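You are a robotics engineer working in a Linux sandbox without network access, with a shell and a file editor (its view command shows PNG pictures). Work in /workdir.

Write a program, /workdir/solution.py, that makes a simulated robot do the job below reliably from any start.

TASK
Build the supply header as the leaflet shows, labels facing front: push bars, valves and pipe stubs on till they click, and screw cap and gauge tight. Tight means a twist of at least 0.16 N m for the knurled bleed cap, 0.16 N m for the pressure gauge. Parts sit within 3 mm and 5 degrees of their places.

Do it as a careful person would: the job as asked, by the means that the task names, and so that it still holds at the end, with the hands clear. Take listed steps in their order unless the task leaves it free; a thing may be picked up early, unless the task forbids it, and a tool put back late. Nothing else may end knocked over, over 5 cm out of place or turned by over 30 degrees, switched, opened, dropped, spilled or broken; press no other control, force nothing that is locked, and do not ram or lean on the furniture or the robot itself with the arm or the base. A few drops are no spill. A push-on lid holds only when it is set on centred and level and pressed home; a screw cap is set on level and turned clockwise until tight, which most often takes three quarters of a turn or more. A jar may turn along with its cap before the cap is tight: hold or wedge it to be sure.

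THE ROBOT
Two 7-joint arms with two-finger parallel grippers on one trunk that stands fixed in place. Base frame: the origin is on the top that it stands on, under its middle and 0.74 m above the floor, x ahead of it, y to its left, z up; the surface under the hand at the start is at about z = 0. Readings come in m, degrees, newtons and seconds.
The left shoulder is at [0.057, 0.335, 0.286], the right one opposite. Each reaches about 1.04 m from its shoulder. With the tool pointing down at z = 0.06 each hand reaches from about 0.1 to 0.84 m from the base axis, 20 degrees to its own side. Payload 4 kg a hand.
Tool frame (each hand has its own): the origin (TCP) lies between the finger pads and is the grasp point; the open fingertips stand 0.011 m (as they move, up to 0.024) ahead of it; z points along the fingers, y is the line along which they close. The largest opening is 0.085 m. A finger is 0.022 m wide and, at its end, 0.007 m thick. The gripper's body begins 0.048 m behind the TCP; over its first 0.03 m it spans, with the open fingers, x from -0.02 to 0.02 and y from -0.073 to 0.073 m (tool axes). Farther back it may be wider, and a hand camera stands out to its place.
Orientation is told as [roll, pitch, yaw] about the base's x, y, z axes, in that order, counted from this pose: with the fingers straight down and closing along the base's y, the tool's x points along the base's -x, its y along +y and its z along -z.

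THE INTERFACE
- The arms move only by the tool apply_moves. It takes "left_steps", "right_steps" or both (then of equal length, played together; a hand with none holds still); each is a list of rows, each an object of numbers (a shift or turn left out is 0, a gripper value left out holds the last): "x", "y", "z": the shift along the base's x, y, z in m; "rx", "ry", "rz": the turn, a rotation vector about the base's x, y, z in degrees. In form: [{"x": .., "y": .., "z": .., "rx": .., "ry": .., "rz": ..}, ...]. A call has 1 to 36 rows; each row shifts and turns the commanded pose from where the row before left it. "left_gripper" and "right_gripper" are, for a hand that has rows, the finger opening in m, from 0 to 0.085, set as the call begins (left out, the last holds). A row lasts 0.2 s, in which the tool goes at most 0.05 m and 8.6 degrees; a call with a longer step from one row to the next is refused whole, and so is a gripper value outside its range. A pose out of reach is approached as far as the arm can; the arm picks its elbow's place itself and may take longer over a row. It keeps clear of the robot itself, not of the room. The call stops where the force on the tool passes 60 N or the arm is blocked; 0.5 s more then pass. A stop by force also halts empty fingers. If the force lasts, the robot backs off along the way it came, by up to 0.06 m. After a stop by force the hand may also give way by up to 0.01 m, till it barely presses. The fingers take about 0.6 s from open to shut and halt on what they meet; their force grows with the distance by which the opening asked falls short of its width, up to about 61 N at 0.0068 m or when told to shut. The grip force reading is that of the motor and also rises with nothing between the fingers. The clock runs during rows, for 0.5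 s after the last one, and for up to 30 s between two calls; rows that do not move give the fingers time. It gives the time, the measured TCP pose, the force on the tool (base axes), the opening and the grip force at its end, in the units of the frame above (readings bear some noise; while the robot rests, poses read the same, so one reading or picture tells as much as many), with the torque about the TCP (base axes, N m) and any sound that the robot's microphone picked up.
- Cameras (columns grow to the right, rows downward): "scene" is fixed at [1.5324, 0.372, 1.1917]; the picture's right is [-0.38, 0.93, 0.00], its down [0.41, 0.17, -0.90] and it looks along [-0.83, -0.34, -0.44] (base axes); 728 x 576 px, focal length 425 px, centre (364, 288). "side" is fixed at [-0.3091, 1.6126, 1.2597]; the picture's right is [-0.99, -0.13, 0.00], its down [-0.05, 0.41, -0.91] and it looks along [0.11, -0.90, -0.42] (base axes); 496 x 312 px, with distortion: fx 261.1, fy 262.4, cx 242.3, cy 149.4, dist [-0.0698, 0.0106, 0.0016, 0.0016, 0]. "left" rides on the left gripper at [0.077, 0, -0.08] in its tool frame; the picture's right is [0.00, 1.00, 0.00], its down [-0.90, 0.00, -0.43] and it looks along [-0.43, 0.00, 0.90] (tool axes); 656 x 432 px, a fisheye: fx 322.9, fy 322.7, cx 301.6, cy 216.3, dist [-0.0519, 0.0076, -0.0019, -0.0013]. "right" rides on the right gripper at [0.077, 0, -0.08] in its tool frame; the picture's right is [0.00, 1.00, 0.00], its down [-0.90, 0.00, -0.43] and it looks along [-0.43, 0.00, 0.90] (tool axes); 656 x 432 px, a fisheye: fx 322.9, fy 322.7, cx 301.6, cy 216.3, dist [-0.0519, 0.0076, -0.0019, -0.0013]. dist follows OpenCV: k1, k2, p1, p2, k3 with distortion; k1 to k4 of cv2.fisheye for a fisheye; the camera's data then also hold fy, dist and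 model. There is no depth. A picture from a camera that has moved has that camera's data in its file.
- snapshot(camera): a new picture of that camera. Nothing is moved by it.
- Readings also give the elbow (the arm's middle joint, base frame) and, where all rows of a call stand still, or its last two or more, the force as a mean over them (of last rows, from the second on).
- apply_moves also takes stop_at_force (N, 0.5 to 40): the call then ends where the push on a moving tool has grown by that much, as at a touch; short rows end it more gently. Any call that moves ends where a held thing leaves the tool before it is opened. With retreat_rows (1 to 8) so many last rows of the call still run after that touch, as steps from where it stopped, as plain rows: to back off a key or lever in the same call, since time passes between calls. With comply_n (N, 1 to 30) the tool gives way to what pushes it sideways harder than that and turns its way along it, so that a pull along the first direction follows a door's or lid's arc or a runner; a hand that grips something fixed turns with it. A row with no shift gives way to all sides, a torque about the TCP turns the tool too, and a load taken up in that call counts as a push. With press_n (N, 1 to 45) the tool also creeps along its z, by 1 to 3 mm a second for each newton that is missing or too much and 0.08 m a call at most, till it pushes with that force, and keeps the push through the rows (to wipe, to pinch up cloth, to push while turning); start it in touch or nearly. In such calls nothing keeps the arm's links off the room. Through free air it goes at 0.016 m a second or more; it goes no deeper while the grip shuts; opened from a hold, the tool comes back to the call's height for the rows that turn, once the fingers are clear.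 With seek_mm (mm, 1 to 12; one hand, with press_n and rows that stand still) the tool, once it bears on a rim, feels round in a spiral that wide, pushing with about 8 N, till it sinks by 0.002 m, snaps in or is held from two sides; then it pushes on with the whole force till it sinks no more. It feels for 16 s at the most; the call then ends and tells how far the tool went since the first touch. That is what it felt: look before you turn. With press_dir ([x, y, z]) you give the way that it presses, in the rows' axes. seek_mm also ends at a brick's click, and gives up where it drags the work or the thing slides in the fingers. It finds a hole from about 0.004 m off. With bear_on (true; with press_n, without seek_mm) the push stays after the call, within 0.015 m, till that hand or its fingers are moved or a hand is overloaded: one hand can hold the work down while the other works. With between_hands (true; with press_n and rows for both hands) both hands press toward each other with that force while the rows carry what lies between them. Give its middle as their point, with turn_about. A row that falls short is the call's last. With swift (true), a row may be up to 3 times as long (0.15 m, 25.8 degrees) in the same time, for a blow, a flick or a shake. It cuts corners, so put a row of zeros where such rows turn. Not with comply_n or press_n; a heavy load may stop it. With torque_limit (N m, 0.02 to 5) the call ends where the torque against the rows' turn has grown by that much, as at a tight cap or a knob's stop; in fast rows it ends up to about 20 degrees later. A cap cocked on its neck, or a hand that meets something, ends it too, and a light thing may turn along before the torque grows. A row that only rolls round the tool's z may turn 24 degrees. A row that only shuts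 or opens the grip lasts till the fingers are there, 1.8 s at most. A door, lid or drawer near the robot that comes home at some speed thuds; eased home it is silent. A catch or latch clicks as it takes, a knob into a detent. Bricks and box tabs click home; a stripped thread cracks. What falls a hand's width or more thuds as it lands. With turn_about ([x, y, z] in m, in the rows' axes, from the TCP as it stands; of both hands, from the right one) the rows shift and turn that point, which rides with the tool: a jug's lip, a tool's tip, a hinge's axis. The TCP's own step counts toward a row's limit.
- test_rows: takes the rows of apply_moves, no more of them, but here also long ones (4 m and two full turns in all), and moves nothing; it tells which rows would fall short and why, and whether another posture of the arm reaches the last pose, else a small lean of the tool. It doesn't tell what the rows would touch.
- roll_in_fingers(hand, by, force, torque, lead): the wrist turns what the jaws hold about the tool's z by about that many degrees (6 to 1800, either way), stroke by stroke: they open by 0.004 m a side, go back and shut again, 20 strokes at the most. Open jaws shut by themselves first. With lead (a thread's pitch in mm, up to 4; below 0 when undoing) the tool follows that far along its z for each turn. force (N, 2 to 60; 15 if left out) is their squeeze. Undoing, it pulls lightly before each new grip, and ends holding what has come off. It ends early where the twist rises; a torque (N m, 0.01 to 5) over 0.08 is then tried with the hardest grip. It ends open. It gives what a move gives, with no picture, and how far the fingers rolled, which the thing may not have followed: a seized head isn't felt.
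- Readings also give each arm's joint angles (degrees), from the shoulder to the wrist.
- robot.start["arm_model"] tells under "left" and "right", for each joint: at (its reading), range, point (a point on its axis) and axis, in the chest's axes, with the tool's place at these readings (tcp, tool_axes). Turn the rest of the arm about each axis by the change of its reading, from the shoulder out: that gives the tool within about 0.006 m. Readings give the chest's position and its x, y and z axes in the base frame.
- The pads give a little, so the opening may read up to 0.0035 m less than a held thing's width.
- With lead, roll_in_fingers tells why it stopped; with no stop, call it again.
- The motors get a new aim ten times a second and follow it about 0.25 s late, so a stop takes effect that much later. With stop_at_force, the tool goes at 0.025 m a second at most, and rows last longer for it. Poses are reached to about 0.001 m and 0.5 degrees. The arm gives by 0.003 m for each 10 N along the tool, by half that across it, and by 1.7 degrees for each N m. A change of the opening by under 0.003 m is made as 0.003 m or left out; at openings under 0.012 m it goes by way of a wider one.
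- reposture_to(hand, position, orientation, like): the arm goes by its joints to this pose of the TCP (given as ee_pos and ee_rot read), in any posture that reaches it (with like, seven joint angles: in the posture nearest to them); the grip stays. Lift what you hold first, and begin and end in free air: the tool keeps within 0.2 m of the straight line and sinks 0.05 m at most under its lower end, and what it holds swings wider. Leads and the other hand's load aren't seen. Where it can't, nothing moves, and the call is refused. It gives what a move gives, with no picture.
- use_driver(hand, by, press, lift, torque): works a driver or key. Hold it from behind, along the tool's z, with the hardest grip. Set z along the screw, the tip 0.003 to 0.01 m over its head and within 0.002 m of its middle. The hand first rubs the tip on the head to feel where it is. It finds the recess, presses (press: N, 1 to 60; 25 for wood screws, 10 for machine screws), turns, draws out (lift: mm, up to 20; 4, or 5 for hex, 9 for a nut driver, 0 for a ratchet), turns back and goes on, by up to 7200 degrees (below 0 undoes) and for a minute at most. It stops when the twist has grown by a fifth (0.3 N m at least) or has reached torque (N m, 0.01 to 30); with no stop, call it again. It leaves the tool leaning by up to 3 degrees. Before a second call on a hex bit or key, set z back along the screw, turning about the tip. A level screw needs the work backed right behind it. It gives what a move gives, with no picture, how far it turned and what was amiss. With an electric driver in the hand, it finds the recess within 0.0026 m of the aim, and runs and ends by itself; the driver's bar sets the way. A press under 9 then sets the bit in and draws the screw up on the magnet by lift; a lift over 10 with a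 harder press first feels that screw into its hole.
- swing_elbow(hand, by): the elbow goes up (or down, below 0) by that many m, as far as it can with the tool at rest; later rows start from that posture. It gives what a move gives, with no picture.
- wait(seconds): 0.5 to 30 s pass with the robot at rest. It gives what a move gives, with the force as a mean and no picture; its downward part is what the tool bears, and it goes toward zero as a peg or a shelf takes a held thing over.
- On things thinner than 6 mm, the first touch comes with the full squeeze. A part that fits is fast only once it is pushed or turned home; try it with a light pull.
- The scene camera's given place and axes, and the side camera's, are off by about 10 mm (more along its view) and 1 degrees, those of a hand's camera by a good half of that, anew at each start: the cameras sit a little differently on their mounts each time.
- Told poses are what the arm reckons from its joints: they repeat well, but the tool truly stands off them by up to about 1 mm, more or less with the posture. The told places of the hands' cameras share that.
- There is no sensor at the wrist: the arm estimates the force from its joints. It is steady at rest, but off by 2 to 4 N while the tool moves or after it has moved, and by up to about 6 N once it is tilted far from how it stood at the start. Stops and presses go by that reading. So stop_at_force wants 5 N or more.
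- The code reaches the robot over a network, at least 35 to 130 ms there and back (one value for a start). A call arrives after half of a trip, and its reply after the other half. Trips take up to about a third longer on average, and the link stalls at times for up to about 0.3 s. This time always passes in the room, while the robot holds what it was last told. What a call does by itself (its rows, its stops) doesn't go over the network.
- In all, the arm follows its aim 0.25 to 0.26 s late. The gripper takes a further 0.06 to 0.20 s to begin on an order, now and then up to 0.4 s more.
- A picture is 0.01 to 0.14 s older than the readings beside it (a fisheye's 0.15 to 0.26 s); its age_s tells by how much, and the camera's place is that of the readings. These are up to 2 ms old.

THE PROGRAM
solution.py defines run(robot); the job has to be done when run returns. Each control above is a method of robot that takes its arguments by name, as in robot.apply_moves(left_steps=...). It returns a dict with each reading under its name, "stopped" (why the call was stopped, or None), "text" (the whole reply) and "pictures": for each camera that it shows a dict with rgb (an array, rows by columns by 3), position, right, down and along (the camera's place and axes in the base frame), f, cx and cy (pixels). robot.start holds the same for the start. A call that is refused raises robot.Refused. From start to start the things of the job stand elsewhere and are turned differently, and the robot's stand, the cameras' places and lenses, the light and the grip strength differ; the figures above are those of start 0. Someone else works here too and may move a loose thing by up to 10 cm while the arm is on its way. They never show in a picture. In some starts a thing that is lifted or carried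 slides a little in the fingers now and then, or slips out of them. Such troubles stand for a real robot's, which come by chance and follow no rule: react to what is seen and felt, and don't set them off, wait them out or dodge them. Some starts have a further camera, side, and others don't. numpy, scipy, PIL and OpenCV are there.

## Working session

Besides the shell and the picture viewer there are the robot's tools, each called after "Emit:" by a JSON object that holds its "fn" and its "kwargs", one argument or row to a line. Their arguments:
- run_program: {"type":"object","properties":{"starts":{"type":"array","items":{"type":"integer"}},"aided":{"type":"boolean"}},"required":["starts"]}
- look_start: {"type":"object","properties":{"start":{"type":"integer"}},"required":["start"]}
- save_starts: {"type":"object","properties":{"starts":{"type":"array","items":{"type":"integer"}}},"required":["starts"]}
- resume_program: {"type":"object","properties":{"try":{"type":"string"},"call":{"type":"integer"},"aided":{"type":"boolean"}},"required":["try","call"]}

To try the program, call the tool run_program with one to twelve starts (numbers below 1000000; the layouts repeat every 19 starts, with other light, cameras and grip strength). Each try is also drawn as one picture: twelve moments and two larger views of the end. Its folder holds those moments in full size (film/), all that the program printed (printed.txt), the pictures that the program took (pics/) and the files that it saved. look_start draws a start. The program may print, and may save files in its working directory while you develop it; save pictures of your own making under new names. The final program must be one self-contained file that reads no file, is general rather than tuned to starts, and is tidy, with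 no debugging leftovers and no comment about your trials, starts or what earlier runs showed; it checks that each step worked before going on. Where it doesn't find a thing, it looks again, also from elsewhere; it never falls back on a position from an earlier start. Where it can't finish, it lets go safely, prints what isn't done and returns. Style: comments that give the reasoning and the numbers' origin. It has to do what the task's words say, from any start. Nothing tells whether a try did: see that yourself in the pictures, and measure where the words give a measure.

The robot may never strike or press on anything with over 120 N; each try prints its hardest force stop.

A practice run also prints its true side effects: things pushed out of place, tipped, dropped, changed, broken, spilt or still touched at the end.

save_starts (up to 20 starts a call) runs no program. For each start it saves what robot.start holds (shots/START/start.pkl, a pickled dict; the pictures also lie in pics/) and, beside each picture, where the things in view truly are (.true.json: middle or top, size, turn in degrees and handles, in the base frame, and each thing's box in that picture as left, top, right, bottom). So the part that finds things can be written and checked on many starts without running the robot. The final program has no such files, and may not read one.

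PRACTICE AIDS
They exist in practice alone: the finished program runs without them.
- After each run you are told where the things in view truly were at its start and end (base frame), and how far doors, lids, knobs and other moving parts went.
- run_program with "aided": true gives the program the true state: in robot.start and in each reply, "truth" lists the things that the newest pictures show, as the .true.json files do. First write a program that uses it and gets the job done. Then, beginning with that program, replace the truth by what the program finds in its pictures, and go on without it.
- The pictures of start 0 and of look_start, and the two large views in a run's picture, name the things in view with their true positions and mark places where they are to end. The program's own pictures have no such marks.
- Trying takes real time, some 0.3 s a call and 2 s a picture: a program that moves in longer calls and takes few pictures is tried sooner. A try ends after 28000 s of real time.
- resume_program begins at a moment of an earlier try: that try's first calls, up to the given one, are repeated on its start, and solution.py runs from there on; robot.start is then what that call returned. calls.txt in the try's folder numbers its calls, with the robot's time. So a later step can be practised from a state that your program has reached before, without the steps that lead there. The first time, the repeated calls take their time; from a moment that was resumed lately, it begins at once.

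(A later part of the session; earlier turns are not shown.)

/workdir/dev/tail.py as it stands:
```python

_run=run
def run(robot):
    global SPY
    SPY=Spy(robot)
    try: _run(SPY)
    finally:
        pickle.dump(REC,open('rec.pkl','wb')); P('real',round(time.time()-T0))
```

Emit:
{"fn": "run_program", "kwargs": {
  "starts": [240,241,242,243,244,245,246,247,248,249,250,251],
  "aided": false
}}

```text
start 240: the program ran to its end; ended at 991 s after 455 calls; force stops 0; side effects: none; picture: runs/023_start240/film.png
truly, at the start (base frame, m): hot header bar middle [0.417, 0.409, 0.025], turned -108.0 degrees; cold header bar middle [0.428, 0.111, 0.025], turned -87.0 degrees; knurled bleed cap middle [0.296, 0.048, 0.009], turned -120.0 degrees; pressure gauge middle [0.328, -0.028, 0.018], turned -122.0 degrees; red valve middle [0.313, 0.472, 0.012], turned -151.0 degrees; red valve middle [0.29, 0.545, 0.027], turned -80.0 degrees; red valve middle [0.314, 0.604, 0.027], turned -114.0 degrees; red pipe stub middle [0.189, 0.084, 0.041], turned -94.0 degrees; red pipe stub middle [0.186, 0.034, 0.041], turned -94.0 degrees; red pipe stub middle [0.182, -0.016, 0.041], turned -94.0 degrees; blue valve middle [0.112, 0.464, 0.012], turned 6.0 degrees; blue valve middle [0.133, 0.558, 0.027], turned -82.0 degrees; blue valve middle [0.226, 0.536, 0.027], turned -118.0 degrees; blue pipe stub middle [0.139, 0.087, 0.041], turned -94.0 degrees; blue pipe stub middle [0.136, 0.038, 0.041], turned -94.0 degrees; blue pipe stub middle [0.132, -0.012, 0.041], turned -94.0 degrees
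truly, at the end (base frame, m): hot header bar middle [0.307, 0.3, 0.049], turned -90.0 degrees; cold header bar middle [0.223, 0.3, 0.049], turned -90.0 degrees; knurled bleed cap middle [0.307, 0.217, 0.065], turned -119.0 degrees; pressure gauge middle [0.223, 0.217, 0.073], turned -122.0 degrees; red valve middle [0.303, 0.385, 0.082], turned -91.0 degrees; red valve middle [0.303, 0.271, 0.082], turned -90.0 degrees; red valve middle [0.303, 0.328, 0.082], turned -90.0 degrees; red pipe stub middle [0.307, 0.385, 0.125], turned -15.0 degrees; red pipe stub middle [0.308, 0.271, 0.125], turned -40.0 degrees; red pipe stub middle [0.307, 0.328, 0.125], turned -133.0 degrees; blue valve middle [0.219, 0.385, 0.082], turned -89.0 degrees; blue valve middle [0.219, 0.328, 0.082], turned -90.0 degrees; blue valve middle [0.219, 0.271, 0.082], turned -90.0 degrees; blue pipe stub middle [0.223, 0.328, 0.125], turned -22.0 degrees; blue pipe stub middle [0.223, 0.271, 0.125], turned -34.0 degrees; blue pipe stub middle [0.224, 0.385, 0.125], turned -51.0 degrees

start 241: the program ran to its end; ended at 962 s after 446 calls; force stops 0; side effects: none; picture: runs/023_start241/film.png
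truly, at the start (base frame, m): hot header bar middle [0.417, 0.494, 0.025], turned -84.0 degrees; cold header bar middle [0.458, 0.173, 0.025], turned -87.0 degrees; knurled bleed cap middle [0.294, 0.097, 0.009], turned 50.0 degrees; pressure gauge middle [0.26, -0.017, 0.018], turned -79.0 degrees; red valve middle [0.341, 0.489, 0.027], turned -81.0 degrees; red valve middle [0.306, 0.565, 0.027], turned -74.0 degrees; red valve middle [0.331, 0.621, 0.027], turned -89.0 degrees; red pipe stub middle [0.152, 0.159, 0.041], turned -79.0 degrees; red pipe stub middle [0.162, 0.11, 0.041], turned -79.0 degrees; red pipe stub middle [0.171, 0.061, 0.041], turned -79.0 degrees; blue valve middle [0.144, 0.497, 0.027], turned -99.0 degrees; blue valve middle [0.128, 0.547, 0.027], turned -74.0 degrees; blue valve middle [0.21, 0.563, 0.012], turned -35.0 degrees; blue pipe stub middle [0.103, 0.149, 0.041], turned -79.0 degrees; blue pipe stub middle [0.112, 0.1, 0.041], turned -79.0 degrees; blue pipe stub middle [0.122, 0.051, 0.041], turned -79.0 degrees
truly, at the end (base frame, m): hot header bar middle [0.307, 0.3, 0.049], turned -90.0 degrees; cold header bar middle [0.223, 0.3, 0.049], turned -90.0 degrees; knurled bleed cap middle [0.307, 0.217, 0.064], turned 50.0 degrees; pressure gauge middle [0.223, 0.217, 0.073], turned -78.0 degrees; red valve middle [0.303, 0.385, 0.082], turned -92.0 degrees; red valve middle [0.303, 0.328, 0.082], turned -89.0 degrees; red valve middle [0.303, 0.271, 0.082], turned -91.0 degrees; red pipe stub middle [0.308, 0.385, 0.125], turned 62.0 degrees; red pipe stub middle [0.307, 0.328, 0.125], turned 53.0 degrees; red pipe stub middle [0.307, 0.271, 0.125], turned -23.0 degrees; blue valve middle [0.219, 0.328, 0.082],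 turned -91.0 degrees; blue valve middle [0.219, 0.271, 0.082], turned -90.0 degrees; blue valve middle [0.219, 0.385, 0.082], turned -90.0 degrees; blue pipe stub middle [0.223, 0.385, 0.125], turned 11.0 degrees; blue pipe stub middle [0.223, 0.271, 0.125], turned -18.0 degrees; blue pipe stub middle [0.223, 0.328, 0.125], turned -49.0 degrees

start 242: the program ran to its end; ended at 1062 s after 488 calls; force stops 0; side effects: none; picture: runs/023_start242/film.png
truly, at the start (base frame, m): hot header bar middle [0.417, 0.537, 0.025], turned -86.0 degrees; cold header bar middle [0.425, 0.272, 0.025], turned -84.0 degrees; knurled bleed cap middle [0.357, 0.178, 0.009], turned -89.0 degrees; pressure gauge middle [0.283, 0.18, 0.018], turned -162.0 degrees; red valve middle [0.288, 0.571, 0.012], turned -144.0 degrees; red valve middle [0.365, 0.692, 0.027], turned -108.0 degrees; red valve middle [0.296, 0.651, 0.027], turned -64.0 degrees; red pipe stub middle [0.178, 0.207, 0.041], turned -124.0 degrees; red pipe stub middle [0.151, 0.165, 0.041], turned -124.0 degrees; red pipe stub middle [0.123, 0.123, 0.041], turned -124.0 degrees; blue valve middle [0.145, 0.587, 0.027], turned -83.0 degrees; blue valve middle [0.238, 0.644, 0.027], turned -94.0 degrees; blue valve middle [0.111, 0.695, 0.027], turned -110.0 degrees; blue pipe stub middle [0.137, 0.234, 0.041], turned -124.0 degrees; blue pipe stub middle [0.109, 0.192, 0.041], turned -124.0 degrees; blue pipe stub middle [0.081, 0.151, 0.041], turned -124.0 degrees
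truly, at the end (base frame, m): hot header bar middle [0.307, 0.4, 0.049], turned -90.0 degrees; cold header bar middle [0.223, 0.4, 0.049], turned -90.0 degrees; knurled bleed cap middle [0.307, 0.317, 0.064], turned -54.0 degrees; pressure gauge middle [0.223, 0.317, 0.073], turned -133.0 degrees; red valve middle [0.303, 0.486, 0.082], turned -90.0 degrees; red valve middle [0.303, 0.371, 0.082], turned -92.0 degrees; red valve middle [0.303, 0.428, 0.082], turned -92.0 degrees; red pipe stub middle [0.308, 0.487, 0.125], turned -21.0 degrees; red pipe stub middle [0.307, 0.428, 0.125], turned -15.0 degrees; red pipe stub middle [0.307, 0.371, 0.125], turned -31.0 degrees; blue valve middle [0.218, 0.371, 0.082], turned -90.0 degrees; blue valve middle [0.219, 0.485, 0.082], turned -91.0 degrees; blue valve middle [0.219, 0.428, 0.082], turned -90.0 degrees; blue pipe stub middle [0.223, 0.485, 0.125], turned 15.0 degrees; blue pipe stub middle [0.223, 0.428, 0.125], turned 41.0 degrees; blue pipe stub middle [0.222, 0.372, 0.125], turned -26.0 degrees
Looking again: a blue stub is no longer where it was.

start 243: the program ran to its end; ended at 1325 s after 614 calls; force stops 0; side effects: none; picture: runs/023_start243/film.png
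truly, at the start (base frame, m): hot header bar middle [0.416, 0.161, 0.025], turned -74.0 degrees; cold header bar middle [0.427, -0.131, 0.025], turned -97.0 degrees; knurled bleed cap middle [0.367, -0.15, 0.009], turned -89.0 degrees; pressure gauge middle [0.378, -0.287, 0.018], turned -87.0 degrees; red valve middle [0.309, 0.219, 0.012], turned -121.0 degrees; red valve middle [0.332, 0.318, 0.027], turned -91.0 degrees; red valve middle [0.29, 0.369, 0.027], turned -87.0 degrees; red pipe stub middle [0.289, -0.134, 0.041], turned -89.0 degrees; red pipe stub middle [0.29, -0.184, 0.041], turned -89.0 degrees; red pipe stub middle [0.291, -0.234, 0.041], turned -89.0 degrees; blue valve middle [0.114, 0.242, 0.027], turned -54.0 degrees; blue valve middle [0.133, 0.178, 0.027], turned -119.0 degrees; blue valve middle [0.174, 0.33, 0.027], turned -71.0 degrees; blue pipe stub middle [0.239, -0.135, 0.041], turned -89.0 degrees; blue pipe stub middle [0.24, -0.185, 0.041], turned -89.0 degrees; blue pipe stub middle [0.241, -0.235, 0.041], turned -89.0 degrees
truly, at the end (base frame, m): hot header bar middle [0.307, 0.05, 0.049], turned -90.0 degrees; cold header bar middle [0.223, 0.05, 0.049], turned -90.0 degrees; knurled bleed cap middle [0.307, -0.033, 0.064], turned -69.0 degrees; pressure gauge middle [0.223, -0.033, 0.073], turned -120.0 degrees; red valve middle [0.303, 0.135, 0.082], turned -89.0 degrees; red valve middle [0.303, 0.021, 0.082], turned -90.0 degrees; red valve middle [0.303, 0.078, 0.082], turned -91.0 degrees; red pipe stub middle [0.307, 0.021, 0.125], turned -73.0 degrees; red pipe stub middle [0.307, 0.077, 0.125], turned -73.0 degrees; red pipe stub middle [0.307, 0.135, 0.125], turned -133.0 degrees; blue valve middle [0.219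, 0.078, 0.082], turned -90.0 degrees; blue valve middle [0.219, 0.021, 0.083], turned -91.0 degrees; blue valve middle [0.219, 0.135, 0.082], turned -90.0 degrees; blue pipe stub middle [0.224, 0.02, 0.125], turned -79.0 degrees; blue pipe stub middle [0.223, 0.077, 0.125], turned -70.0 degrees; blue pipe stub middle [0.223, 0.135, 0.125], turned -71.0 degrees
Looking again: left arm: stopped in row 4 (left hand): the held thing left the tool; the commanded pose is now the measured one.

start 244: the program ran to its end; ended at 1430 s after 677 calls; force stops 0; side effects: none; picture: runs/023_start244/film.png
truly, at the start (base frame, m): hot header bar middle [0.396, 0.346, 0.025], turned -70.0 degrees; cold header bar middle [0.405, 0.066, 0.025], turned -86.0 degrees; knurled bleed cap middle [0.345, -0.053, 0.009], turned -95.0 degrees; pressure gauge middle [0.418, -0.118, 0.018], turned -63.0 degrees; red valve middle [0.303, 0.397, 0.027], turned -82.0 degrees; red valve middle [0.284, 0.464, 0.027], turned -100.0 degrees; red valve middle [0.342, 0.517, 0.012], turned -85.0 degrees; red pipe stub middle [0.272, -0.027, 0.041], turned -123.0 degrees; red pipe stub middle [0.244, -0.069, 0.041], turned -123.0 degrees; red pipe stub middle [0.217, -0.111, 0.041], turned -123.0 degrees; blue valve middle [0.132, 0.395, 0.027], turned -110.0 degrees; blue valve middle [0.175, 0.454, 0.027], turned -93.0 degrees; blue valve middle [0.237, 0.511, 0.027], turned -82.0 degrees; blue pipe stub middle [0.23, 0.0, 0.041], turned -123.0 degrees; blue pipe stub middle [0.202, -0.042, 0.041], turned -123.0 degrees; blue pipe stub middle [0.175, -0.084, 0.041], turned -123.0 degrees
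truly, at the end (base frame, m): hot header bar middle [0.307, 0.2, 0.049], turned -90.0 degrees; cold header bar middle [0.223, 0.2, 0.049], turned -90.0 degrees; knurled bleed cap middle [0.307, 0.117, 0.064], turned -43.0 degrees; pressure gauge middle [0.223, 0.117, 0.073], turned -19.0 degrees; red valve middle [0.303, 0.228, 0.082], turned -91.0 degrees; red valve middle [0.303, 0.171, 0.082], turned -91.0 degrees; red valve middle [0.303, 0.285, 0.082], turned -89.0 degrees; red pipe stub middle [0.308, 0.284, 0.125], turned -134.0 degrees; red pipe stub middle [0.308, 0.171, 0.125], turned -84.0 degrees; blue valve middle [0.219, 0.285, 0.082], turned -90.0 degrees; blue valve middle [0.219, 0.228, 0.082], turned -89.0 degrees; blue valve middle [0.219, 0.171, 0.082], turned -91.0 degrees; blue pipe stub middle [0.223, 0.227, 0.125], turned -133.0 degrees; blue pipe stub middle [0.224, 0.171, 0.125], turned -62.0 degrees; blue pipe stub middle [0.224, 0.285, 0.125], turned -50.0 degrees; drawer base middle [0.133, 0.936, 0.035], turned -90.0 degrees
Looking again: no blue valve can be got to its seat.
Looking again: no blue valve can be got to its seat.
Looking again: no blue valve can be got to its seat.
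Looking again: no blue valve can be got to its seat.

start 245: the program ran to its end; ended at 1488 s after 715 calls; force stops 0; side effects: none; picture: runs/023_start245/film.png
truly, at the start (base frame, m): hot header bar middle [0.44, 0.442, 0.025], turned -90.0 degrees; cold header bar middle [0.4, 0.19, 0.025], turned -88.0 degrees; knurled bleed cap middle [0.348, 0.066, 0.009], turned -84.0 degrees; pressure gauge middle [0.319, -0.008, 0.018], turned -111.0 degrees; red valve middle [0.375, 0.509, 0.012], turned -9.0 degrees; red valve middle [0.373, 0.584, 0.027], turned -123.0 degrees; red valve middle [0.3, 0.541, 0.027], turned -88.0 degrees; red pipe stub middle [0.252, 0.089, 0.041], turned -97.0 degrees; red pipe stub middle [0.247, 0.039, 0.041], turned -97.0 degrees; red pipe stub middle [0.241, -0.011, 0.041], turned -97.0 degrees; blue valve middle [0.103, 0.459, 0.027], turned -82.0 degrees; blue valve middle [0.242, 0.483, 0.027], turned -107.0 degrees; blue valve middle [0.152, 0.626, 0.012], turned 53.0 degrees; blue pipe stub middle [0.203, 0.094, 0.041], turned -97.0 degrees; blue pipe stub middle [0.197, 0.045, 0.041], turned -97.0 degrees; blue pipe stub middle [0.191, -0.005, 0.041], turned -97.0 degrees
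truly, at the end (base frame, m): hot header bar middle [0.307, 0.3, 0.049], turned -90.0 degrees; cold header bar middle [0.223, 0.3, 0.049], turned -90.0 degrees; knurled bleed cap middle [0.307, 0.217, 0.064], turned -85.0 degrees; pressure gauge middle [0.223, 0.217, 0.073], turned -94.0 degrees; red valve middle [0.303, 0.385, 0.082], turned -90.0 degrees; red valve middle [0.303, 0.327, 0.083], turned -92.0 degrees; red valve middle [0.303, 0.271, 0.082], turned -95.0 degrees; red pipe stub middle [0.308, 0.326, 0.125], turned -145.0 degrees; red pipe stub middle [0.307, 0.271, 0.125], turned -50.0 degrees; red pipe stub middle [0.307, 0.385, 0.125], turned 20.0 degrees; blue valve middle [0.219, 0.328, 0.082], turned -89.0 degrees; blue valve middle [0.219, 0.271, 0.082], turned -90.0 degrees; blue valve middle [0.218, 0.385, 0.082], turned -90.0 degrees; blue pipe stub middle [0.223, 0.386, 0.125], turned -17.0 degrees; blue pipe stub middle [0.223, 0.328, 0.125], turned -10.0 degrees; blue pipe stub middle [0.223, 0.271, 0.125], turned -22.0 degrees
Looking again: a bleed cap is no longer where it was.
Looking again: left arm: stopped in row 7 (left hand): the held thing left the tool; the commanded pose is now the measured one.
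Looking again: left arm: stopped in row 5 (left hand): the held thing left the tool; the commanded pose is now the measured one.
A blue valve stays turned by -6 degrees.

start 246: the program ran to its end; ended at 866 s after 396 calls; force stops 0; side effects: none; picture: runs/023_start246/film.png
truly, at the start (base frame, m): hot header bar middle [0.403, 0.598, 0.025], turned -74.0 degrees; cold header bar middle [0.424, 0.347, 0.025], turned -111.0 degrees; knurled bleed cap middle [0.317, 0.183, 0.009], turned -122.0 degrees; pressure gauge middle [0.408, 0.102, 0.018], turned -129.0 degrees; red valve middle [0.319, 0.576, 0.027], turned -95.0 degrees; red valve middle [0.312, 0.632, 0.027], turned -104.0 degrees; red valve middle [0.289, 0.688, 0.027], turned -68.0 degrees; red pipe stub middle [0.234, 0.166, 0.041], turned -116.0 degrees; red pipe stub middle [0.212, 0.122, 0.041], turned -116.0 degrees; red pipe stub middle [0.19, 0.077, 0.041], turned -116.0 degrees; blue valve middle [0.123, 0.516, 0.027], turned -61.0 degrees; blue valve middle [0.24, 0.59, 0.027], turned -89.0 degrees; blue valve middle [0.115, 0.589, 0.027], turned -57.0 degrees; blue pipe stub middle [0.189, 0.189, 0.041], turned -116.0 degrees; blue pipe stub middle [0.167, 0.144, 0.041], turned -116.0 degrees; blue pipe stub middle [0.145, 0.099, 0.041], turned -116.0 degrees
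truly, at the end (base frame, m): hot header bar middle [0.307, 0.4, 0.049], turned -90.0 degrees; cold header bar middle [0.223, 0.4, 0.049], turned -90.0 degrees; knurled bleed cap middle [0.307, 0.317, 0.064], turned -91.0 degrees; pressure gauge middle [0.223, 0.317, 0.073], turned -113.0 degrees; red valve middle [0.303, 0.485, 0.082], turned -90.0 degrees; red valve middle [0.303, 0.428, 0.082], turned -91.0 degrees; red valve middle [0.303, 0.371, 0.082], turned -90.0 degrees; red pipe stub middle [0.307, 0.428, 0.125], turned -26.0 degrees; red pipe stub middle [0.307, 0.485, 0.125], turned -26.0 degrees; red pipe stub middle [0.307, 0.371, 0.125], turned -33.0 degrees; blue valve middle [0.219, 0.485, 0.082], turned -90.0 degrees; blue valve middle [0.219, 0.428, 0.082], turned -90.0 degrees; blue valve middle [0.219, 0.371, 0.082], turned -90.0 degrees; blue pipe stub middle [0.223, 0.485, 0.125], turned -22.0 degrees; blue pipe stub middle [0.223, 0.428, 0.125], turned 52.0 degrees; blue pipe stub middle [0.223, 0.371, 0.125], turned 5.0 degrees

start 247: the program ran to its end; ended at 1316 s after 642 calls; force stops 0; side effects: none; picture: runs/023_start247/film.png
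truly, at the start (base frame, m): hot header bar middle [0.414, 0.428, 0.025], turned -94.0 degrees; cold header bar middle [0.425, 0.166, 0.025], turned -81.0 degrees; knurled bleed cap middle [0.349, 0.123, 0.009], turned -80.0 degrees; pressure gauge middle [0.307, -0.03, 0.018], turned 30.0 degrees; red valve middle [0.345, 0.481, 0.027], turned -78.0 degrees; red valve middle [0.352, 0.55, 0.027], turned -85.0 degrees; red valve middle [0.328, 0.61, 0.027], turned -88.0 degrees; red pipe stub middle [0.146, 0.166, 0.041], turned -53.0 degrees; red pipe stub middle [0.176, 0.125, 0.041], turned -53.0 degrees; red pipe stub middle [0.206, 0.085, 0.041], turned -53.0 degrees; blue valve middle [0.141, 0.509, 0.027], turned -106.0 degrees; blue valve middle [0.232, 0.488, 0.027], turned -83.0 degrees; blue valve middle [0.13, 0.562, 0.012], turned -79.0 degrees; blue pipe stub middle [0.106, 0.136, 0.041], turned -53.0 degrees; blue pipe stub middle [0.136, 0.096, 0.041], turned -53.0 degrees; blue pipe stub middle [0.166, 0.055, 0.041], turned -53.0 degrees
truly, at the end (base frame, m): hot header bar middle [0.307, 0.3, 0.049], turned -90.0 degrees; cold header bar middle [0.223, 0.3, 0.049], turned -90.0 degrees; knurled bleed cap middle [0.307, 0.217, 0.065], turned -69.0 degrees; pressure gauge middle [0.223, 0.217, 0.073], turned 17.0 degrees; red valve middle [0.303, 0.385, 0.082], turned -90.0 degrees; red valve middle [0.303, 0.328, 0.082], turned -90.0 degrees; red valve middle [0.303, 0.271, 0.082], turned -90.0 degrees; red pipe stub middle [0.307, 0.385, 0.125], turned 66.0 degrees; red pipe stub middle [0.307, 0.328, 0.125], turned 63.0 degrees; red pipe stub middle [0.308, 0.271, 0.125], turned -8.0 degrees; blue valve middle [0.219, 0.328, 0.082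], turned -91.0 degrees; blue valve middle [0.219, 0.271, 0.082], turned -90.0 degrees; blue valve middle [0.219, 0.385, 0.082], turned -90.0 degrees; blue pipe stub middle [0.224, 0.385, 0.125], turned 45.0 degrees; blue pipe stub middle [0.223, 0.328, 0.125], turned 9.0 degrees; blue pipe stub middle [0.223, 0.271, 0.125], turned -2.0 degrees
Looking again: right arm: stopped in row 2 (right hand): the held thing left the tool; the commanded pose is now the measured one.
Looking again: the bleed cap is not in the fingers as it should be.
Looking again: the fingers met something on the way down to the blue valve.

start 248: the program ran to its end; ended at 744 s after 423 calls; force stops 0; side effects: none; picture: runs/023_start248/film.png
truly, at the start (base frame, m): hot header bar middle [0.394, 0.566, 0.025], turned -91.0 degrees; cold header bar middle [0.427, 0.226, 0.025], turned -95.0 degrees; knurled bleed cap middle [0.296, 0.188, 0.009], turned -113.0 degrees; pressure gauge middle [0.274, 0.118, 0.018], turned -94.0 degrees; red valve middle [0.174, 0.608, 0.027], turned -95.0 degrees; red valve middle [0.319, 0.665, 0.027], turned -111.0 degrees; red valve middle [0.323, 0.616, 0.027], turned -96.0 degrees; red pipe stub middle [0.195, 0.204, 0.041], turned -115.0 degrees; red pipe stub middle [0.173, 0.159, 0.041], turned -115.0 degrees; red pipe stub middle [0.152, 0.114, 0.041], turned -115.0 degrees; blue valve middle [0.14, 0.496, 0.027], turned -64.0 degrees; blue valve middle [0.228, 0.599, 0.027], turned -77.0 degrees; blue valve middle [0.117, 0.586, 0.027], turned -124.0 degrees; blue pipe stub middle [0.15, 0.226, 0.041], turned -115.0 degrees; blue pipe stub middle [0.128, 0.181, 0.041], turned -115.0 degrees; blue pipe stub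 middle [0.107, 0.136, 0.041], turned -115.0 degrees
truly, at the end (base frame, m): hot header bar middle [0.307, 0.4, 0.049], turned -90.0 degrees; cold header bar middle [0.223, 0.4, 0.049], turned -90.0 degrees; knurled bleed cap middle [0.296, 0.188, 0.009], turned -113.0 degrees; pressure gauge middle [0.274, 0.118, 0.018], turned -94.0 degrees; red valve middle [0.174, 0.608, 0.027], turned -95.0 degrees; red valve middle [0.319, 0.665, 0.027], turned -111.0 degrees; red valve middle [0.323, 0.616, 0.027], turned -96.0 degrees; red pipe stub middle [0.195, 0.204, 0.041], turned -115.0 degrees; red pipe stub middle [0.173, 0.159, 0.041], turned -115.0 degrees; red pipe stub middle [0.152, 0.114, 0.041], turned -115.0 degrees; blue valve middle [0.14, 0.496, 0.027], turned -64.0 degrees; blue valve middle [0.228, 0.599, 0.027], turned -77.0 degrees; blue valve middle [0.117, 0.586, 0.027], turned -124.0 degrees; blue pipe stub middle [0.128, 0.181, 0.041], turned -115.0 degrees; blue pipe stub middle [0.107, 0.136, 0.041], turned -115.0 degrees; short divider middle [0.115, 0.901, 0.028], turned 0.0 degrees
Looking again: a bleed cap is no longer where it was.
Looking again: a bleed cap is no longer where it was.
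Looking again: a bleed cap is no longer where it was.
Looking again: a bleed cap is no longer where it was.
Looking again: a bleed cap is no longer where it was.
Looking again: a bleed cap is no longer where it was.
Stopped: a bleed cap is no longer where it was. Not fitted: gauge, bleed cap, red valve, red valve, red valve, red stub, red stub, red stub, blue valve, blue valve, blue valve, blue stub, blue stub, blue stub.

start 249: the program ran to its end; ended at 932 s after 434 calls; force stops 0; side effects: none; picture: runs/023_start249/film.png
truly, at the start (base frame, m): hot header bar middle [0.419, 0.54, 0.013], turned 89.0 degrees; cold header bar middle [0.412, 0.26, 0.025], turned -97.0 degrees; knurled bleed cap middle [0.316, 0.12, 0.009], turned -94.0 degrees; pressure gauge middle [0.407, 0.092, 0.018], turned -142.0 degrees; red valve middle [0.353, 0.585, 0.027], turned -89.0 degrees; red valve middle [0.313, 0.637, 0.027], turned -75.0 degrees; red valve middle [0.391, 0.694, 0.027], turned -78.0 degrees; red pipe stub middle [0.222, 0.21, 0.041], turned -100.0 degrees; red pipe stub middle [0.213, 0.161, 0.041], turned -100.0 degrees; red pipe stub middle [0.205, 0.112, 0.041], turned -100.0 degrees; blue valve middle [0.116, 0.578, 0.027], turned -112.0 degrees; blue valve middle [0.241, 0.627, 0.027], turned -69.0 degrees; blue valve middle [0.122, 0.681, 0.027], turned -79.0 degrees; blue pipe stub middle [0.173, 0.219, 0.041], turned -100.0 degrees; blue pipe stub middle [0.164, 0.17, 0.041], turned -100.0 degrees; blue pipe stub middle [0.156, 0.12, 0.041], turned -100.0 degrees
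truly, at the end (base frame, m): hot header bar middle [0.307, 0.4, 0.049], turned -90.0 degrees; cold header bar middle [0.223, 0.4, 0.049], turned -90.0 degrees; knurled bleed cap middle [0.307, 0.317, 0.064], turned -63.0 degrees; pressure gauge middle [0.223, 0.317, 0.073], turned -112.0 degrees; red valve middle [0.303, 0.485, 0.082], turned -90.0 degrees; red valve middle [0.303, 0.428, 0.082], turned -92.0 degrees; red valve middle [0.303, 0.371, 0.082], turned -90.0 degrees; red pipe stub middle [0.307, 0.485, 0.125], turned -25.0 degrees; red pipe stub middle [0.307, 0.429, 0.125], turned 19.0 degrees; red pipe stub middle [0.307, 0.371, 0.125], turned -25.0 degrees; blue valve middle [0.219, 0.485, 0.082], turned -88.0 degrees; blue valve middle [0.219, 0.371, 0.082], turned -89.0 degrees; blue valve middle [0.219, 0.428, 0.082], turned -90.0 degrees; blue pipe stub middle [0.224, 0.484, 0.125], turned 25.0 degrees; blue pipe stub middle [0.223, 0.428, 0.125], turned 19.0 degrees; blue pipe stub middle [0.223, 0.371, 0.125], turned 4.0 degrees

start 250: the program ran to its end; ended at 1051 s after 485 calls; force stops 0; side effects: none; picture: runs/023_start250/film.png
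truly, at the start (base frame, m): hot header bar middle [0.437, 0.448, 0.025], turned -100.0 degrees; cold header bar middle [0.442, 0.152, 0.025], turned -82.0 degrees; knurled bleed cap middle [0.338, 0.087, 0.009], turned -29.0 degrees; pressure gauge middle [0.327, -0.028, 0.018], turned -85.0 degrees; red valve middle [0.332, 0.506, 0.027], turned -63.0 degrees; red valve middle [0.321, 0.564, 0.027], turned -94.0 degrees; red valve middle [0.305, 0.614, 0.027], turned -94.0 degrees; red pipe stub middle [0.225, 0.059, 0.041], turned -116.0 degrees; red pipe stub middle [0.203, 0.014, 0.041], turned -116.0 degrees; red pipe stub middle [0.181, -0.031, 0.041], turned -116.0 degrees; blue valve middle [0.122, 0.479, 0.027], turned -84.0 degrees; blue valve middle [0.213, 0.532, 0.012], turned -167.0 degrees; blue valve middle [0.166, 0.61, 0.027], turned -102.0 degrees; blue pipe stub middle [0.18, 0.08, 0.041], turned -116.0 degrees; blue pipe stub middle [0.158, 0.035, 0.041], turned -116.0 degrees; blue pipe stub middle [0.136, -0.01, 0.041], turned -116.0 degrees
truly, at the end (base frame, m): hot header bar middle [0.307, 0.3, 0.049], turned -90.0 degrees; cold header bar middle [0.223, 0.3, 0.049], turned -90.0 degrees; knurled bleed cap middle [0.307, 0.217, 0.064], turned -31.0 degrees; pressure gauge middle [0.223, 0.217, 0.073], turned -84.0 degrees; red valve middle [0.303, 0.271, 0.082], turned -90.0 degrees; red valve middle [0.303, 0.328, 0.082], turned -91.0 degrees; red valve middle [0.302, 0.385, 0.082], turned -91.0 degrees; red pipe stub middle [0.307, 0.385, 0.125], turned -17.0 degrees; red pipe stub middle [0.307, 0.328, 0.125], turned -102.0 degrees; red pipe stub middle [0.307, 0.271, 0.125], turned -65.0 degrees; blue valve middle [0.219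, 0.328, 0.082], turned -90.0 degrees; blue valve middle [0.219, 0.385, 0.082], turned -88.0 degrees; blue valve middle [0.218, 0.271, 0.082], turned -93.0 degrees; blue pipe stub middle [0.223, 0.328, 0.125], turned -47.0 degrees; blue pipe stub middle [0.223, 0.272, 0.125], turned -10.0 degrees; blue pipe stub middle [0.223, 0.385, 0.125], turned -57.0 degrees
Looking again: a bleed cap is no longer where it was.

start 251: the program ran to its end; ended at 883 s after 414 calls; force stops 0; side effects: none; picture: runs/023_start251/film.png
truly, at the start (base frame, m): hot header bar middle [0.42, 0.465, 0.025], turned -103.0 degrees; cold header bar middle [0.429, 0.164, 0.025], turned -101.0 degrees; knurled bleed cap middle [0.288, 0.12, 0.009], turned -102.0 degrees; pressure gauge middle [0.319, -0.006, 0.018], turned -127.0 degrees; red valve middle [0.346, 0.477, 0.027], turned -104.0 degrees; red valve middle [0.295, 0.529, 0.027], turned -102.0 degrees; red valve middle [0.293, 0.601, 0.027], turned -82.0 degrees; red pipe stub middle [0.135, 0.18, 0.041], turned -80.0 degrees; red pipe stub middle [0.143, 0.131, 0.041], turned -80.0 degrees; red pipe stub middle [0.152, 0.081, 0.041], turned -80.0 degrees; blue valve middle [0.239, 0.49, 0.027], turned -95.0 degrees; blue valve middle [0.182, 0.535, 0.027], turned -96.0 degrees; blue valve middle [0.176, 0.616, 0.027], turned -94.0 degrees; blue pipe stub middle [0.086, 0.171, 0.041], turned -80.0 degrees; blue pipe stub middle [0.094, 0.122, 0.041], turned -80.0 degrees; blue pipe stub middle [0.103, 0.073, 0.041], turned -80.0 degrees
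truly, at the end (base frame, m): hot header bar middle [0.307, 0.3, 0.049], turned -90.0 degrees; cold header bar middle [0.223, 0.3, 0.049], turned -90.0 degrees; knurled bleed cap middle [0.307, 0.217, 0.064], turned -114.0 degrees; pressure gauge middle [0.223, 0.217, 0.073], turned -97.0 degrees; red valve middle [0.303, 0.385, 0.082], turned -90.0 degrees; red valve middle [0.303, 0.328, 0.082], turned -90.0 degrees; red valve middle [0.303, 0.271, 0.082], turned -91.0 degrees; red pipe stub middle [0.307, 0.386, 0.125], turned 31.0 degrees; red pipe stub middle [0.307, 0.328, 0.125], turned 55.0 degrees; red pipe stub middle [0.307, 0.272, 0.125], turned -19.0 degrees; blue valve middle [0.219, 0.271, 0.082], turned -92.0 degrees; blue valve middle [0.219, 0.385, 0.082], turned -90.0 degrees; blue valve middle [0.219, 0.328, 0.082], turned -89.0 degrees; blue pipe stub middle [0.224, 0.385, 0.125], turned 12.0 degrees; blue pipe stub middle [0.224, 0.328, 0.125], turned -8.0 degrees; blue pipe stub middle [0.224, 0.271, 0.125], turned -61.0 degrees
```

```bash
cd /workdir; ls runs/023_start248 runs/023_start248/pics | head -60; ls runs/023_start248/pics | wc -l; cat /tmp/f1.py; ls dev; cat dev/build.py
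```

```text
runs/023_start248:
calls.txt
film
film.png
pics
printed.txt
solution.py

runs/023_start248/pics:
000_left.json
000_left.png
000_right.json
000_right.png
000_scene.json
000_scene.png
000_side.json
000_side.png
007_right.json
007_right.png
012_right.json
012_right.png
017_right.json
017_right.png
021_right.json
021_right.png
026_right.json
026_right.png
030_right.json
030_right.png
037_left.json
037_left.png
042_left.json
042_left.png
047_left.json
047_left.png
051_left.json
051_left.png
056_left.json
056_left.png
060_left.json
060_left.png
067_left.json
067_left.png
075_left.json
075_left.png
086_left.json
086_left.png
091_left.json
091_left.png
099_left.json
099_left.png
109_left.json
109_left.png
116_right.json
116_right.png
123_right.json
123_right.png
127_right.json
127_right.png
131_right.json
188
# f1.py folder lo hi x,y,z [size] [N]: close-ups from a final run
exec(open('/workdir/dev/lib.py').read())
f,lo,hi,what=sys.argv[1:5]; size=float(sys.argv[5]) if len(sys.argv)>5 else .08; N=int(sys.argv[6]) if len(sys.argv)>6 else 8
V=finalviews('runs/'+f,int(lo),int(hi)); c=np.array(eval(what))*MM
class T: middle=c
near=sorted(nearest_views(V,T,N),key=lambda v:v.n); print([v.n for v in near])
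ims=[cropv(v,c,size,260)[0] for v in near]
ims+=[ims[0]*0]*(N-len(ims))
save(sys.argv[7] if len(sys.argv)>7 else '/tmp/a.png',np.vstack([np.hstack(ims[i:i+4]) for i in range(0,N,4)]))
base.py
build.py
cam.py
colours.pkl
common.py
dims.py
keep
lib.py
lst.py
m005.pkl
m_aisle.py
m_drop.py
m_erect.py
m_hand.py
m_survey.py
mock.py
show.py
t1.py
t2.py
tail.py
train.py
import sys,glob,re
parts=''.join(open(f).read() for f in sorted(glob.glob('/workdir/src/p[0-9]*.py')))
if sys.argv[1]=='final':
    s=''.join(l for l in parts.splitlines(True) if not re.match(r'\s*P\(',l))
else:
    s=parts+open('/workdir/dev/common.py').read()+('' if sys.argv[1]=='dev' else open('/workdir/dev/'+sys.argv[1]+'.py').read())+open('/workdir/dev/tail.py').read()
compile(s,'solution.py','exec'); open('/workdir/solution.py','w').write(s); print(len(s.splitlines()),'lines')
```

View /workdir/runs/023_start248/film.png

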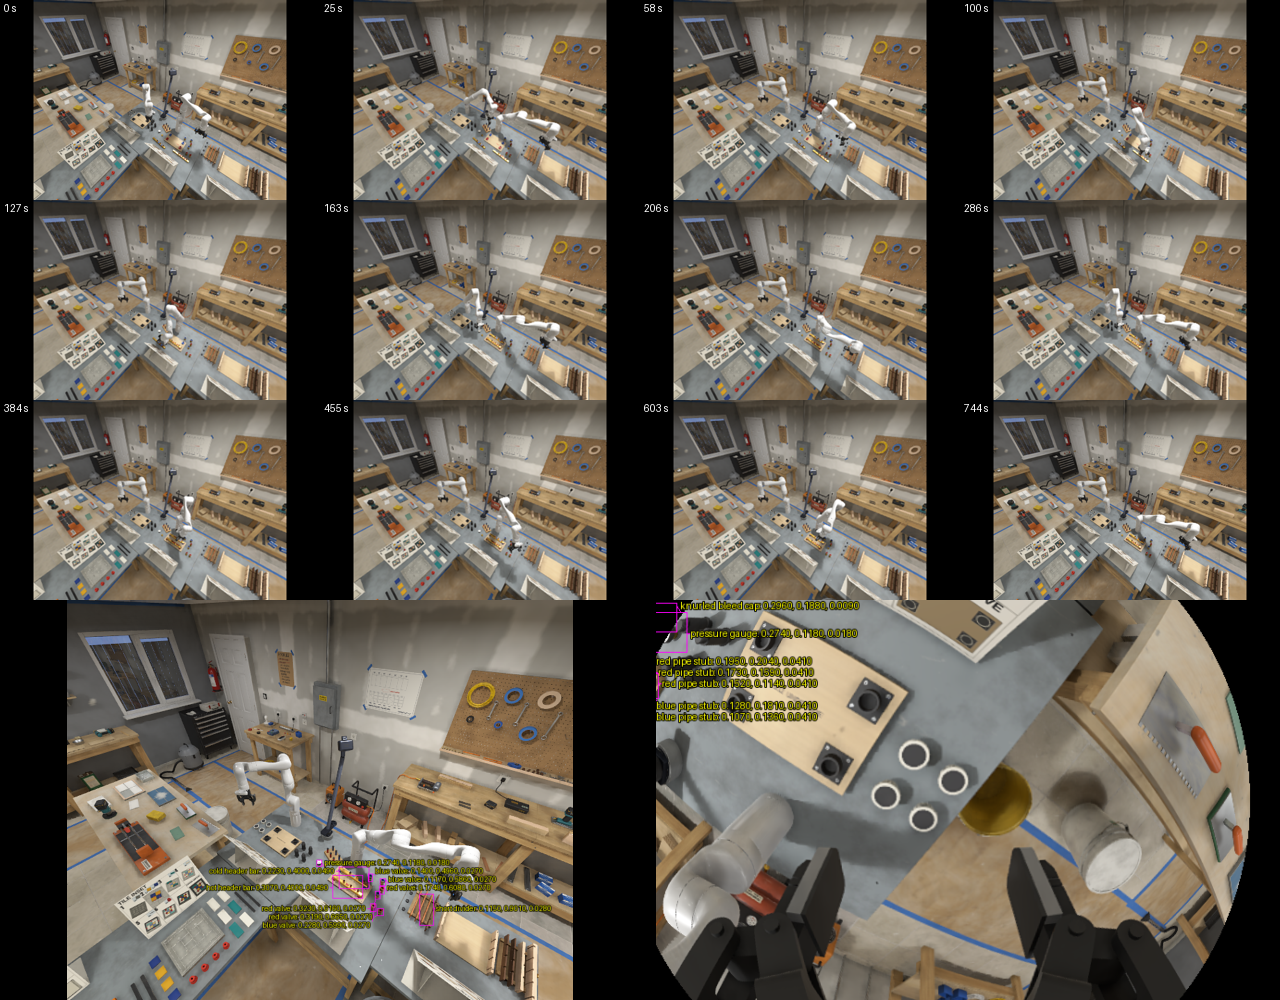

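```bash
cd /workdir; cat dev/lib.py; ls runs/023_start248/pics/*.png | sed 's/.*\///;s/.png//' | tr '\n' ' '; echo; sed -n 108,125p runs/023_start248/calls.txt | cut -c1-220; diff -rq src dev/keep/src_020
```

```text
import sys,pickle,time,glob,json
sys.path.insert(0,'/workdir/dev')
import cam as oldcam
for f in sorted(glob.glob('/workdir/src/p[0-9]*.py')): exec(compile(open(f).read(),f,'exec'))
exec(open('/workdir/dev/dims.py').read())
class FakeArm:
    def __init__(s,name,mount): s.name=name; s.mount=np.array(mount,float); s.grey=None; s.pose=np.eye(4); s.opening=.085
def save(n,im): cv2.imwrite(n,np.clip(im,0,255).astype(np.uint8)[...,::-1])
def cropv(v,P,size,n=330):
    d=np.asarray(P)-v.pose[:3,3]; d/=np.linalg.norm(d); ex=np.cross(d,[0,0,1.]); ex/=np.linalg.norm(ex); ey=np.cross(d,ex)
    a,b=np.meshgrid(*[((np.arange(n)+.5)/n-.5)*size]*2)
    uv=v.pixels(P+a[...,None]*ex+b[...,None]*ey).astype(np.float32)
    im=np.clip(cv2.remap(v.image,uv[...,0],uv[...,1],cv2.INTER_CUBIC),0,255).astype(np.uint8)
    eye=v.pose[:3,3]
    def to(Q):
        r=Q-eye; r=r*(np.linalg.norm(P-eye)/(r@d))[:,None]+eye-P
        return (np.c_[r@ex,r@ey]/size+.5)*n-.5
    return im,to
def dots(im,uv,c):
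    for p in uv: cv2.circle(im,tuple(int(x) for x in np.round(p*16)),12,c,-1,cv2.LINE_AA,4)
def allrays(v,step=1):
    H,W=v.image.shape[:2]; uv=np.stack(np.meshgrid(np.arange(0,W,step),np.arange(0,H,step)),-1).astype(float)
    a=(uv-v.centre)/v.focal; d=np.linalg.norm(a,axis=-1)+1e-9; t=d.copy()
    for i in range(12): t=d/np.polyval(v.lens,np.minimum(t,1.2)**2)
    return uv,np.concatenate([a*(np.sin(t)/d)[...,None],np.cos(t)[...,None]],-1)@v.pose[:3,:3].T
PAL=[(128,128,128),(225,190,140),(200,170,0),(255,110,0),(230,0,40),(0,60,255),(0,0,0),(0,220,220)]
def scatter(D,name,n=2500):
    im=np.full((700,1500,3),255,np.uint8)
    def A(d): return np.c_[(d[:,0]+1.2)/3.2*740,690-(d[:,1]+2)/3.4*690]
    def B(d): return np.c_[760+(d[:,0]-d[:,1]+2)/4.8*740,690-(d[:,2]+2.6)/3.4*690]
    for t in np.arange(-2.5,3,.5):
        x=int((t+1.2)/3.2*740); y=int(690-(t+2)/3.4*690)
        if 0<=x<740: im[:,x]=225; cv2.putText(im,str(t),(x,695),0,.4,(0,0,0))
        if 0<=y<700: im[y,:740]=225; cv2.putText(im,str(t),(0,y),0,.4,(0,0,0))
        x=int(760+(t+2)/4.8*740); y=int(690-(t+2.6)/3.4*690)
        if 760<=x<1500: im[:,x]=225; cv2.putText(im,str(t),(x,695),0,.4,(0,0,0))
        if 0<=y<700: im[y,760:]=225; cv2.putText(im,str(t),(760,y),0,.4,(0,0,0))
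    for k,d in D.items():
        d=d[np.random.permutation(len(d))[:n]]; dots(im,A(d),PAL[k]); dots(im,B(d),PAL[k])
    save(name,im)
def P(*a): pass
def loadsurvey(n,run='011'):
    d=pickle.load(open(f'/workdir/runs/{run}_start{n}/log.pkl','rb')); arms={k:FakeArm(k,np.zeros(6)) for k in('left','right')}; V=[]
    for e in d['views']:
        a=arms[e['hand']]; a.pose=e['pose']; a.opening=e['opening']; V.append(View(e['pic'],a))
    return V,arms,d['start']['truth']
def kindof(n):
    c=RED if ('red' in n or 'hot' in n) else BLUE
    return BAR[c] if 'bar' in n else VALVE[c] if 'valve' in n else STUB[c] if 'stub' in n else CAP if 'cap' in n else GAUGE
def compare(parts,T):
    out=[]
    for t in T:
        k=kindof(t['name']); c=[p for p in parts if p.kind is k]
        if not c: out.append(k.name+' MISSING'); continue
        p=min(c,key=lambda p:np.linalg.norm(p.middle-t['centre'])); e=(p.middle-t['centre'])*1e3
        tilt=angle(p.pose[:3,2],UP); dy=0 if k.round or t['tilt']>5 else wrapped(heading(p.pose[:3,0])-90-t['yaw'])
        out.append((k.name,np.abs(e[:2]).max().round(1),round(dy,1),round(tilt-t['tilt'])))
    return out
def loadrec(folder):
    rec=pickle.load(open(folder+'/rec.pkl','rb'))
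    class Rb: start=rec[0]['start']
    arms={k:Arm(Rb,k) for k in('right','left')}; V=[]
    files=sorted((f for f in glob.glob(folder+'/pics/*.png') if '/000_' not in f),key=lambda f:int(f.split('/')[-1].split('_')[0])); es=[e for e in rec[1:] if 'pic' in e]
    for e,f in zip(es,files):
        a=arms[e['hand']]; a.read(e['reply']); assert e['hand'] in f
        v=View(dict(e['pic'],rgb=cv2.imread(f)[...,::-1]),a); v.n=e['n']; v.truth=e['truth']; V.append(v)
    return V,arms,rec[0]['truth'],rec
KINDS={k.name:k for k in [BOARD,RACK,CAP,GAUGE,*BAR.values(),*VALVE.values(),*STUB.values()]}
def loadany(f):
    V,arms,T,rec=loadrec(f) if int(f[5:8])>11 else (*loadsurvey(int(f[-3:])),0)
    d=pickle.load(open(f+'/found.pkl','rb'))
    for k,a in arms.items(): a.mount=d['mount'][k]; a.grey=d['grey'][k]
    for v in V: v.place()
    return V,arms,T,[Part(KINDS[n],p) for n,p in d['parts'] if n in KINDS]
def truerack(T):
    S=[t for t in T if 'stub' in t['name']]; return shift(*np.mean([t['centre'][:2] for t in S],0),0)@turn('z',S[0]['yaw']+90)
def trueparts(T,found):
    out=[p for p in found if p.kind is BOARD]
    for t in T:
        k=kindof(t['name'])
        if t['tilt']<5: out.append(Part(k,shift(*t['centre'][:2],0)@turn('z',t['yaw']+90)@k.rests[0]))
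        else: out+=[p for p in found if p.kind is k and np.linalg.norm(p.middle-t['centre'])<.004]
    return out
def errors(*a): return ''
def loadbench(f):
    V,arms,T,found=loadany(f); rec=pickle.load(open(f+'/rec.pkl','rb'))
    class Rb: start=rec[0]['start']
    B=Bench(Rb); B.board=found[0]; B.loose=found[1:]; B.clutter=pickle.load(open(f+'/found.pkl','rb'))['H']
    return B,V,T
def loadat(folder,tag=None,k=-1,rec=None):
    "bench as noted at a tagged snapshot"
    rec=rec or pickle.load(open(folder+'/rec.pkl','rb'))
    class Rb: start=rec[0]['start']
    files=sorted((f for f in glob.glob(folder+'/pics/*.png') if '/000_' not in f),key=lambda f:int(f.split('/')[-1].split('_')[0])); es=[e for e in rec[1:] if 'pic' in e]
    out=[]
    for e,f in zip(es,files):
        if 'tag' in e and (tag is None or e['tag']==tag): out.append((e,f))
    def make(e,f):
        B=Bench(Rb); T=[Part(KINDS[n],p) for n,p in e['things']]; B.board=T[0]; B.fitted=T[1:1+e['nfitted']]; B.loose=T[1+e['nfitted']:]
        for a in B.arms: a.mount=e['mount'][a.name]; a.grey=e['grey'][a.name]; a.read(e['reply'])
        a=B.arms[e['hand']=='left']; v=View(dict(e['pic'],rgb=cv2.imread(f)[...,::-1]),a); v.truth=e['truth']; v.n=e['n']; v.file=f
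        return B,v,T[e['index']],e
    return (make(*x) for x in out) if k is None else make(*out[k])
def viewsof(folder,lo,hi,B):
    rec=pickle.load(open(folder+'/rec.pkl','rb')); V=[]
    files=sorted((f for f in glob.glob(folder+'/pics/*.png') if '/000_' not in f),key=lambda f:int(f.split('/')[-1].split('_')[0])); es=[e for e in rec[1:] if 'pic' in e]
    for e,f in zip(es,files):
        if lo<=e['reply']['time']<=hi:
            a=B.arms[e['hand']=='left']; a.read(e['reply']); v=View(dict(e['pic'],rgb=cv2.imread(f)[...,::-1]),a); v.truth=e['truth']; v.n=e['n']; V.append(v)
    return V
def heightmap(R,y,name,marks=(),w=.42):
    H=R.maps[0]; i0,j0=np.int32((np.array([0,y-w])-R.CORNER)/R.CELL); i1,j1=np.int32((np.array([.62,y+w])-R.CORNER)/R.CELL)
    im=cv2.applyColorMap(np.uint8(np.clip(np.sqrt(H[i0:i1,j0:j1]/.28),0,1)*255),cv2.COLORMAP_JET)[::-1,::-1]; im=cv2.resize(im,None,fx=2,fy=2,interpolation=0)
    for p in marks: cv2.circle(im,(int((y+w-p[1])/.001),int((.62-p[0])/.001)),1,(255,255,255),-1)
    if name: cv2.imwrite(name,im)
    return im
def surveyat(run,st,t):
    "bench, views and seats of the first survey at or after t"
    f=f'runs/{run}_start{st}'; rec=pickle.load(open(f+'/rec.pkl','rb'))
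    es=[e for e in rec[1:] if e.get('tag')=='survey']; k=next(i for i,e in enumerate(es) if e['reply']['time']>=t-3)
    B,v,p,e=loadat(f,'survey',k,rec); pics=[x for x in rec[1:] if 'pic' in x]; i=[j for j,x in enumerate(pics) if x is e][0]; j=i
    while j>0 and 'tag' not in pics[j-1] and i-j<13: j-=1
    V=viewsof(f,pics[j]['reply']['time'],e['reply']['time'],B)
    return B,V,[(KINDS[n],s) for n,s in e['seats']],e
def finalviews(folder,lo=0,hi=10**9,arms=None,opening=.085):
    "views of a run of the final build (no rec.pkl)"
    arms=arms or {k:FakeArm(k,np.zeros(6)) for k in('left','right')}; V=[]
    C=CAMERA.copy(); C[:3,:3]=Rotation.from_matrix(np.transpose([[0,1,0],[-.9,0,-.43],[-.43,0,.9]])/[1,.9974,.9974]).as_matrix()
    for f in sorted(glob.glob(folder+'/pics/*.json'),key=lambda f:int(f.split('/')[-1].split('_')[0])):
        n,h=f.split('/')[-1][:-5].split('_'); n=int(n)
        if h not in arms or not lo<=n<=hi: continue
        p=json.load(open(f)); p['rgb']=cv2.imread(f[:-4]+'png')[...,::-1]
        T=shift(p['position']); T[:3,:3]=Rotation.from_matrix(np.transpose([p['right'],p['down'],p['along']])).as_matrix()
        a=arms[h]; a.pose=T@inverse(C); a.opening=opening; v=View(p,a); v.n=n; V.append(v)
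    return V
def barebench(f):
    "no pictures needed"
    rec=pickle.load(open(f+'/rec.pkl','rb')); d=pickle.load(open(f+'/found.pkl','rb'))
    class Rb: start=rec[0]['start']
    B=Bench(Rb); found=[Part(KINDS[n],p) for n,p in d['parts'] if n in KINDS]; B.board=found[0]; B.loose=found[1:]; B.clutter=d['H']
    return B
000_left 000_right 000_scene 000_side 007_right 012_right 017_right 021_right 026_right 030_right 037_left 042_left 047_left 051_left 056_left 060_left 067_left 075_left 086_left 091_left 099_left 109_left 116_right 123_right 127_right 131_right 136_right 140_right 144_right 149_right 156_left 160_left 164_left 169_left 173_left 180_left 184_left 191_right 198_right 202_right 207_right 211_right 215_right 219_right 226_left 230_left 234_left 239_left 245_left 249_left 257_right 264_right 268_right 272_right 276_right 280_right 284_right 289_right 295_left 299_left 303_left 308_left 312_left 316_left 320_left 327_right 333_right 337_right 342_right 346_right 350_right 354_right 360_left 364_left 369_left 373_left 377_left 381_left 389_right 395_right 399_right 404_right 408_right 412_right 416_right 420_right 426_left 430_left 435_left 439_left 445_left 449_left 453_left 460_right 
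108 176.9 s test_rows
109 179.9 s apply_moves
110 181.0 s wait
111 181.0 s snapshot
112 181.1 s test_rows
113 183.7 s apply_moves
114 184.8 s wait
115 184.9 s snapshot
116 185.0 s test_rows
117 186.9 s apply_moves
118 187.9 s wait
119 188.0 s snapshot
120 188.1 s test_rows
121 191.3 s apply_moves
122 192.4 s wait
123 192.5 s snapshot
124 192.6 s test_rows
125 194.8 s apply_moves
Files src/p1_motion.py and dev/keep/src_020/p1_motion.py differ
Files src/p2_shapes.py and dev/keep/src_020/p2_shapes.py differ
Files src/p6_plan.py and dev/keep/src_020/p6_plan.py differ
Files src/p7_work.py and dev/keep/src_020/p7_work.py differ
```

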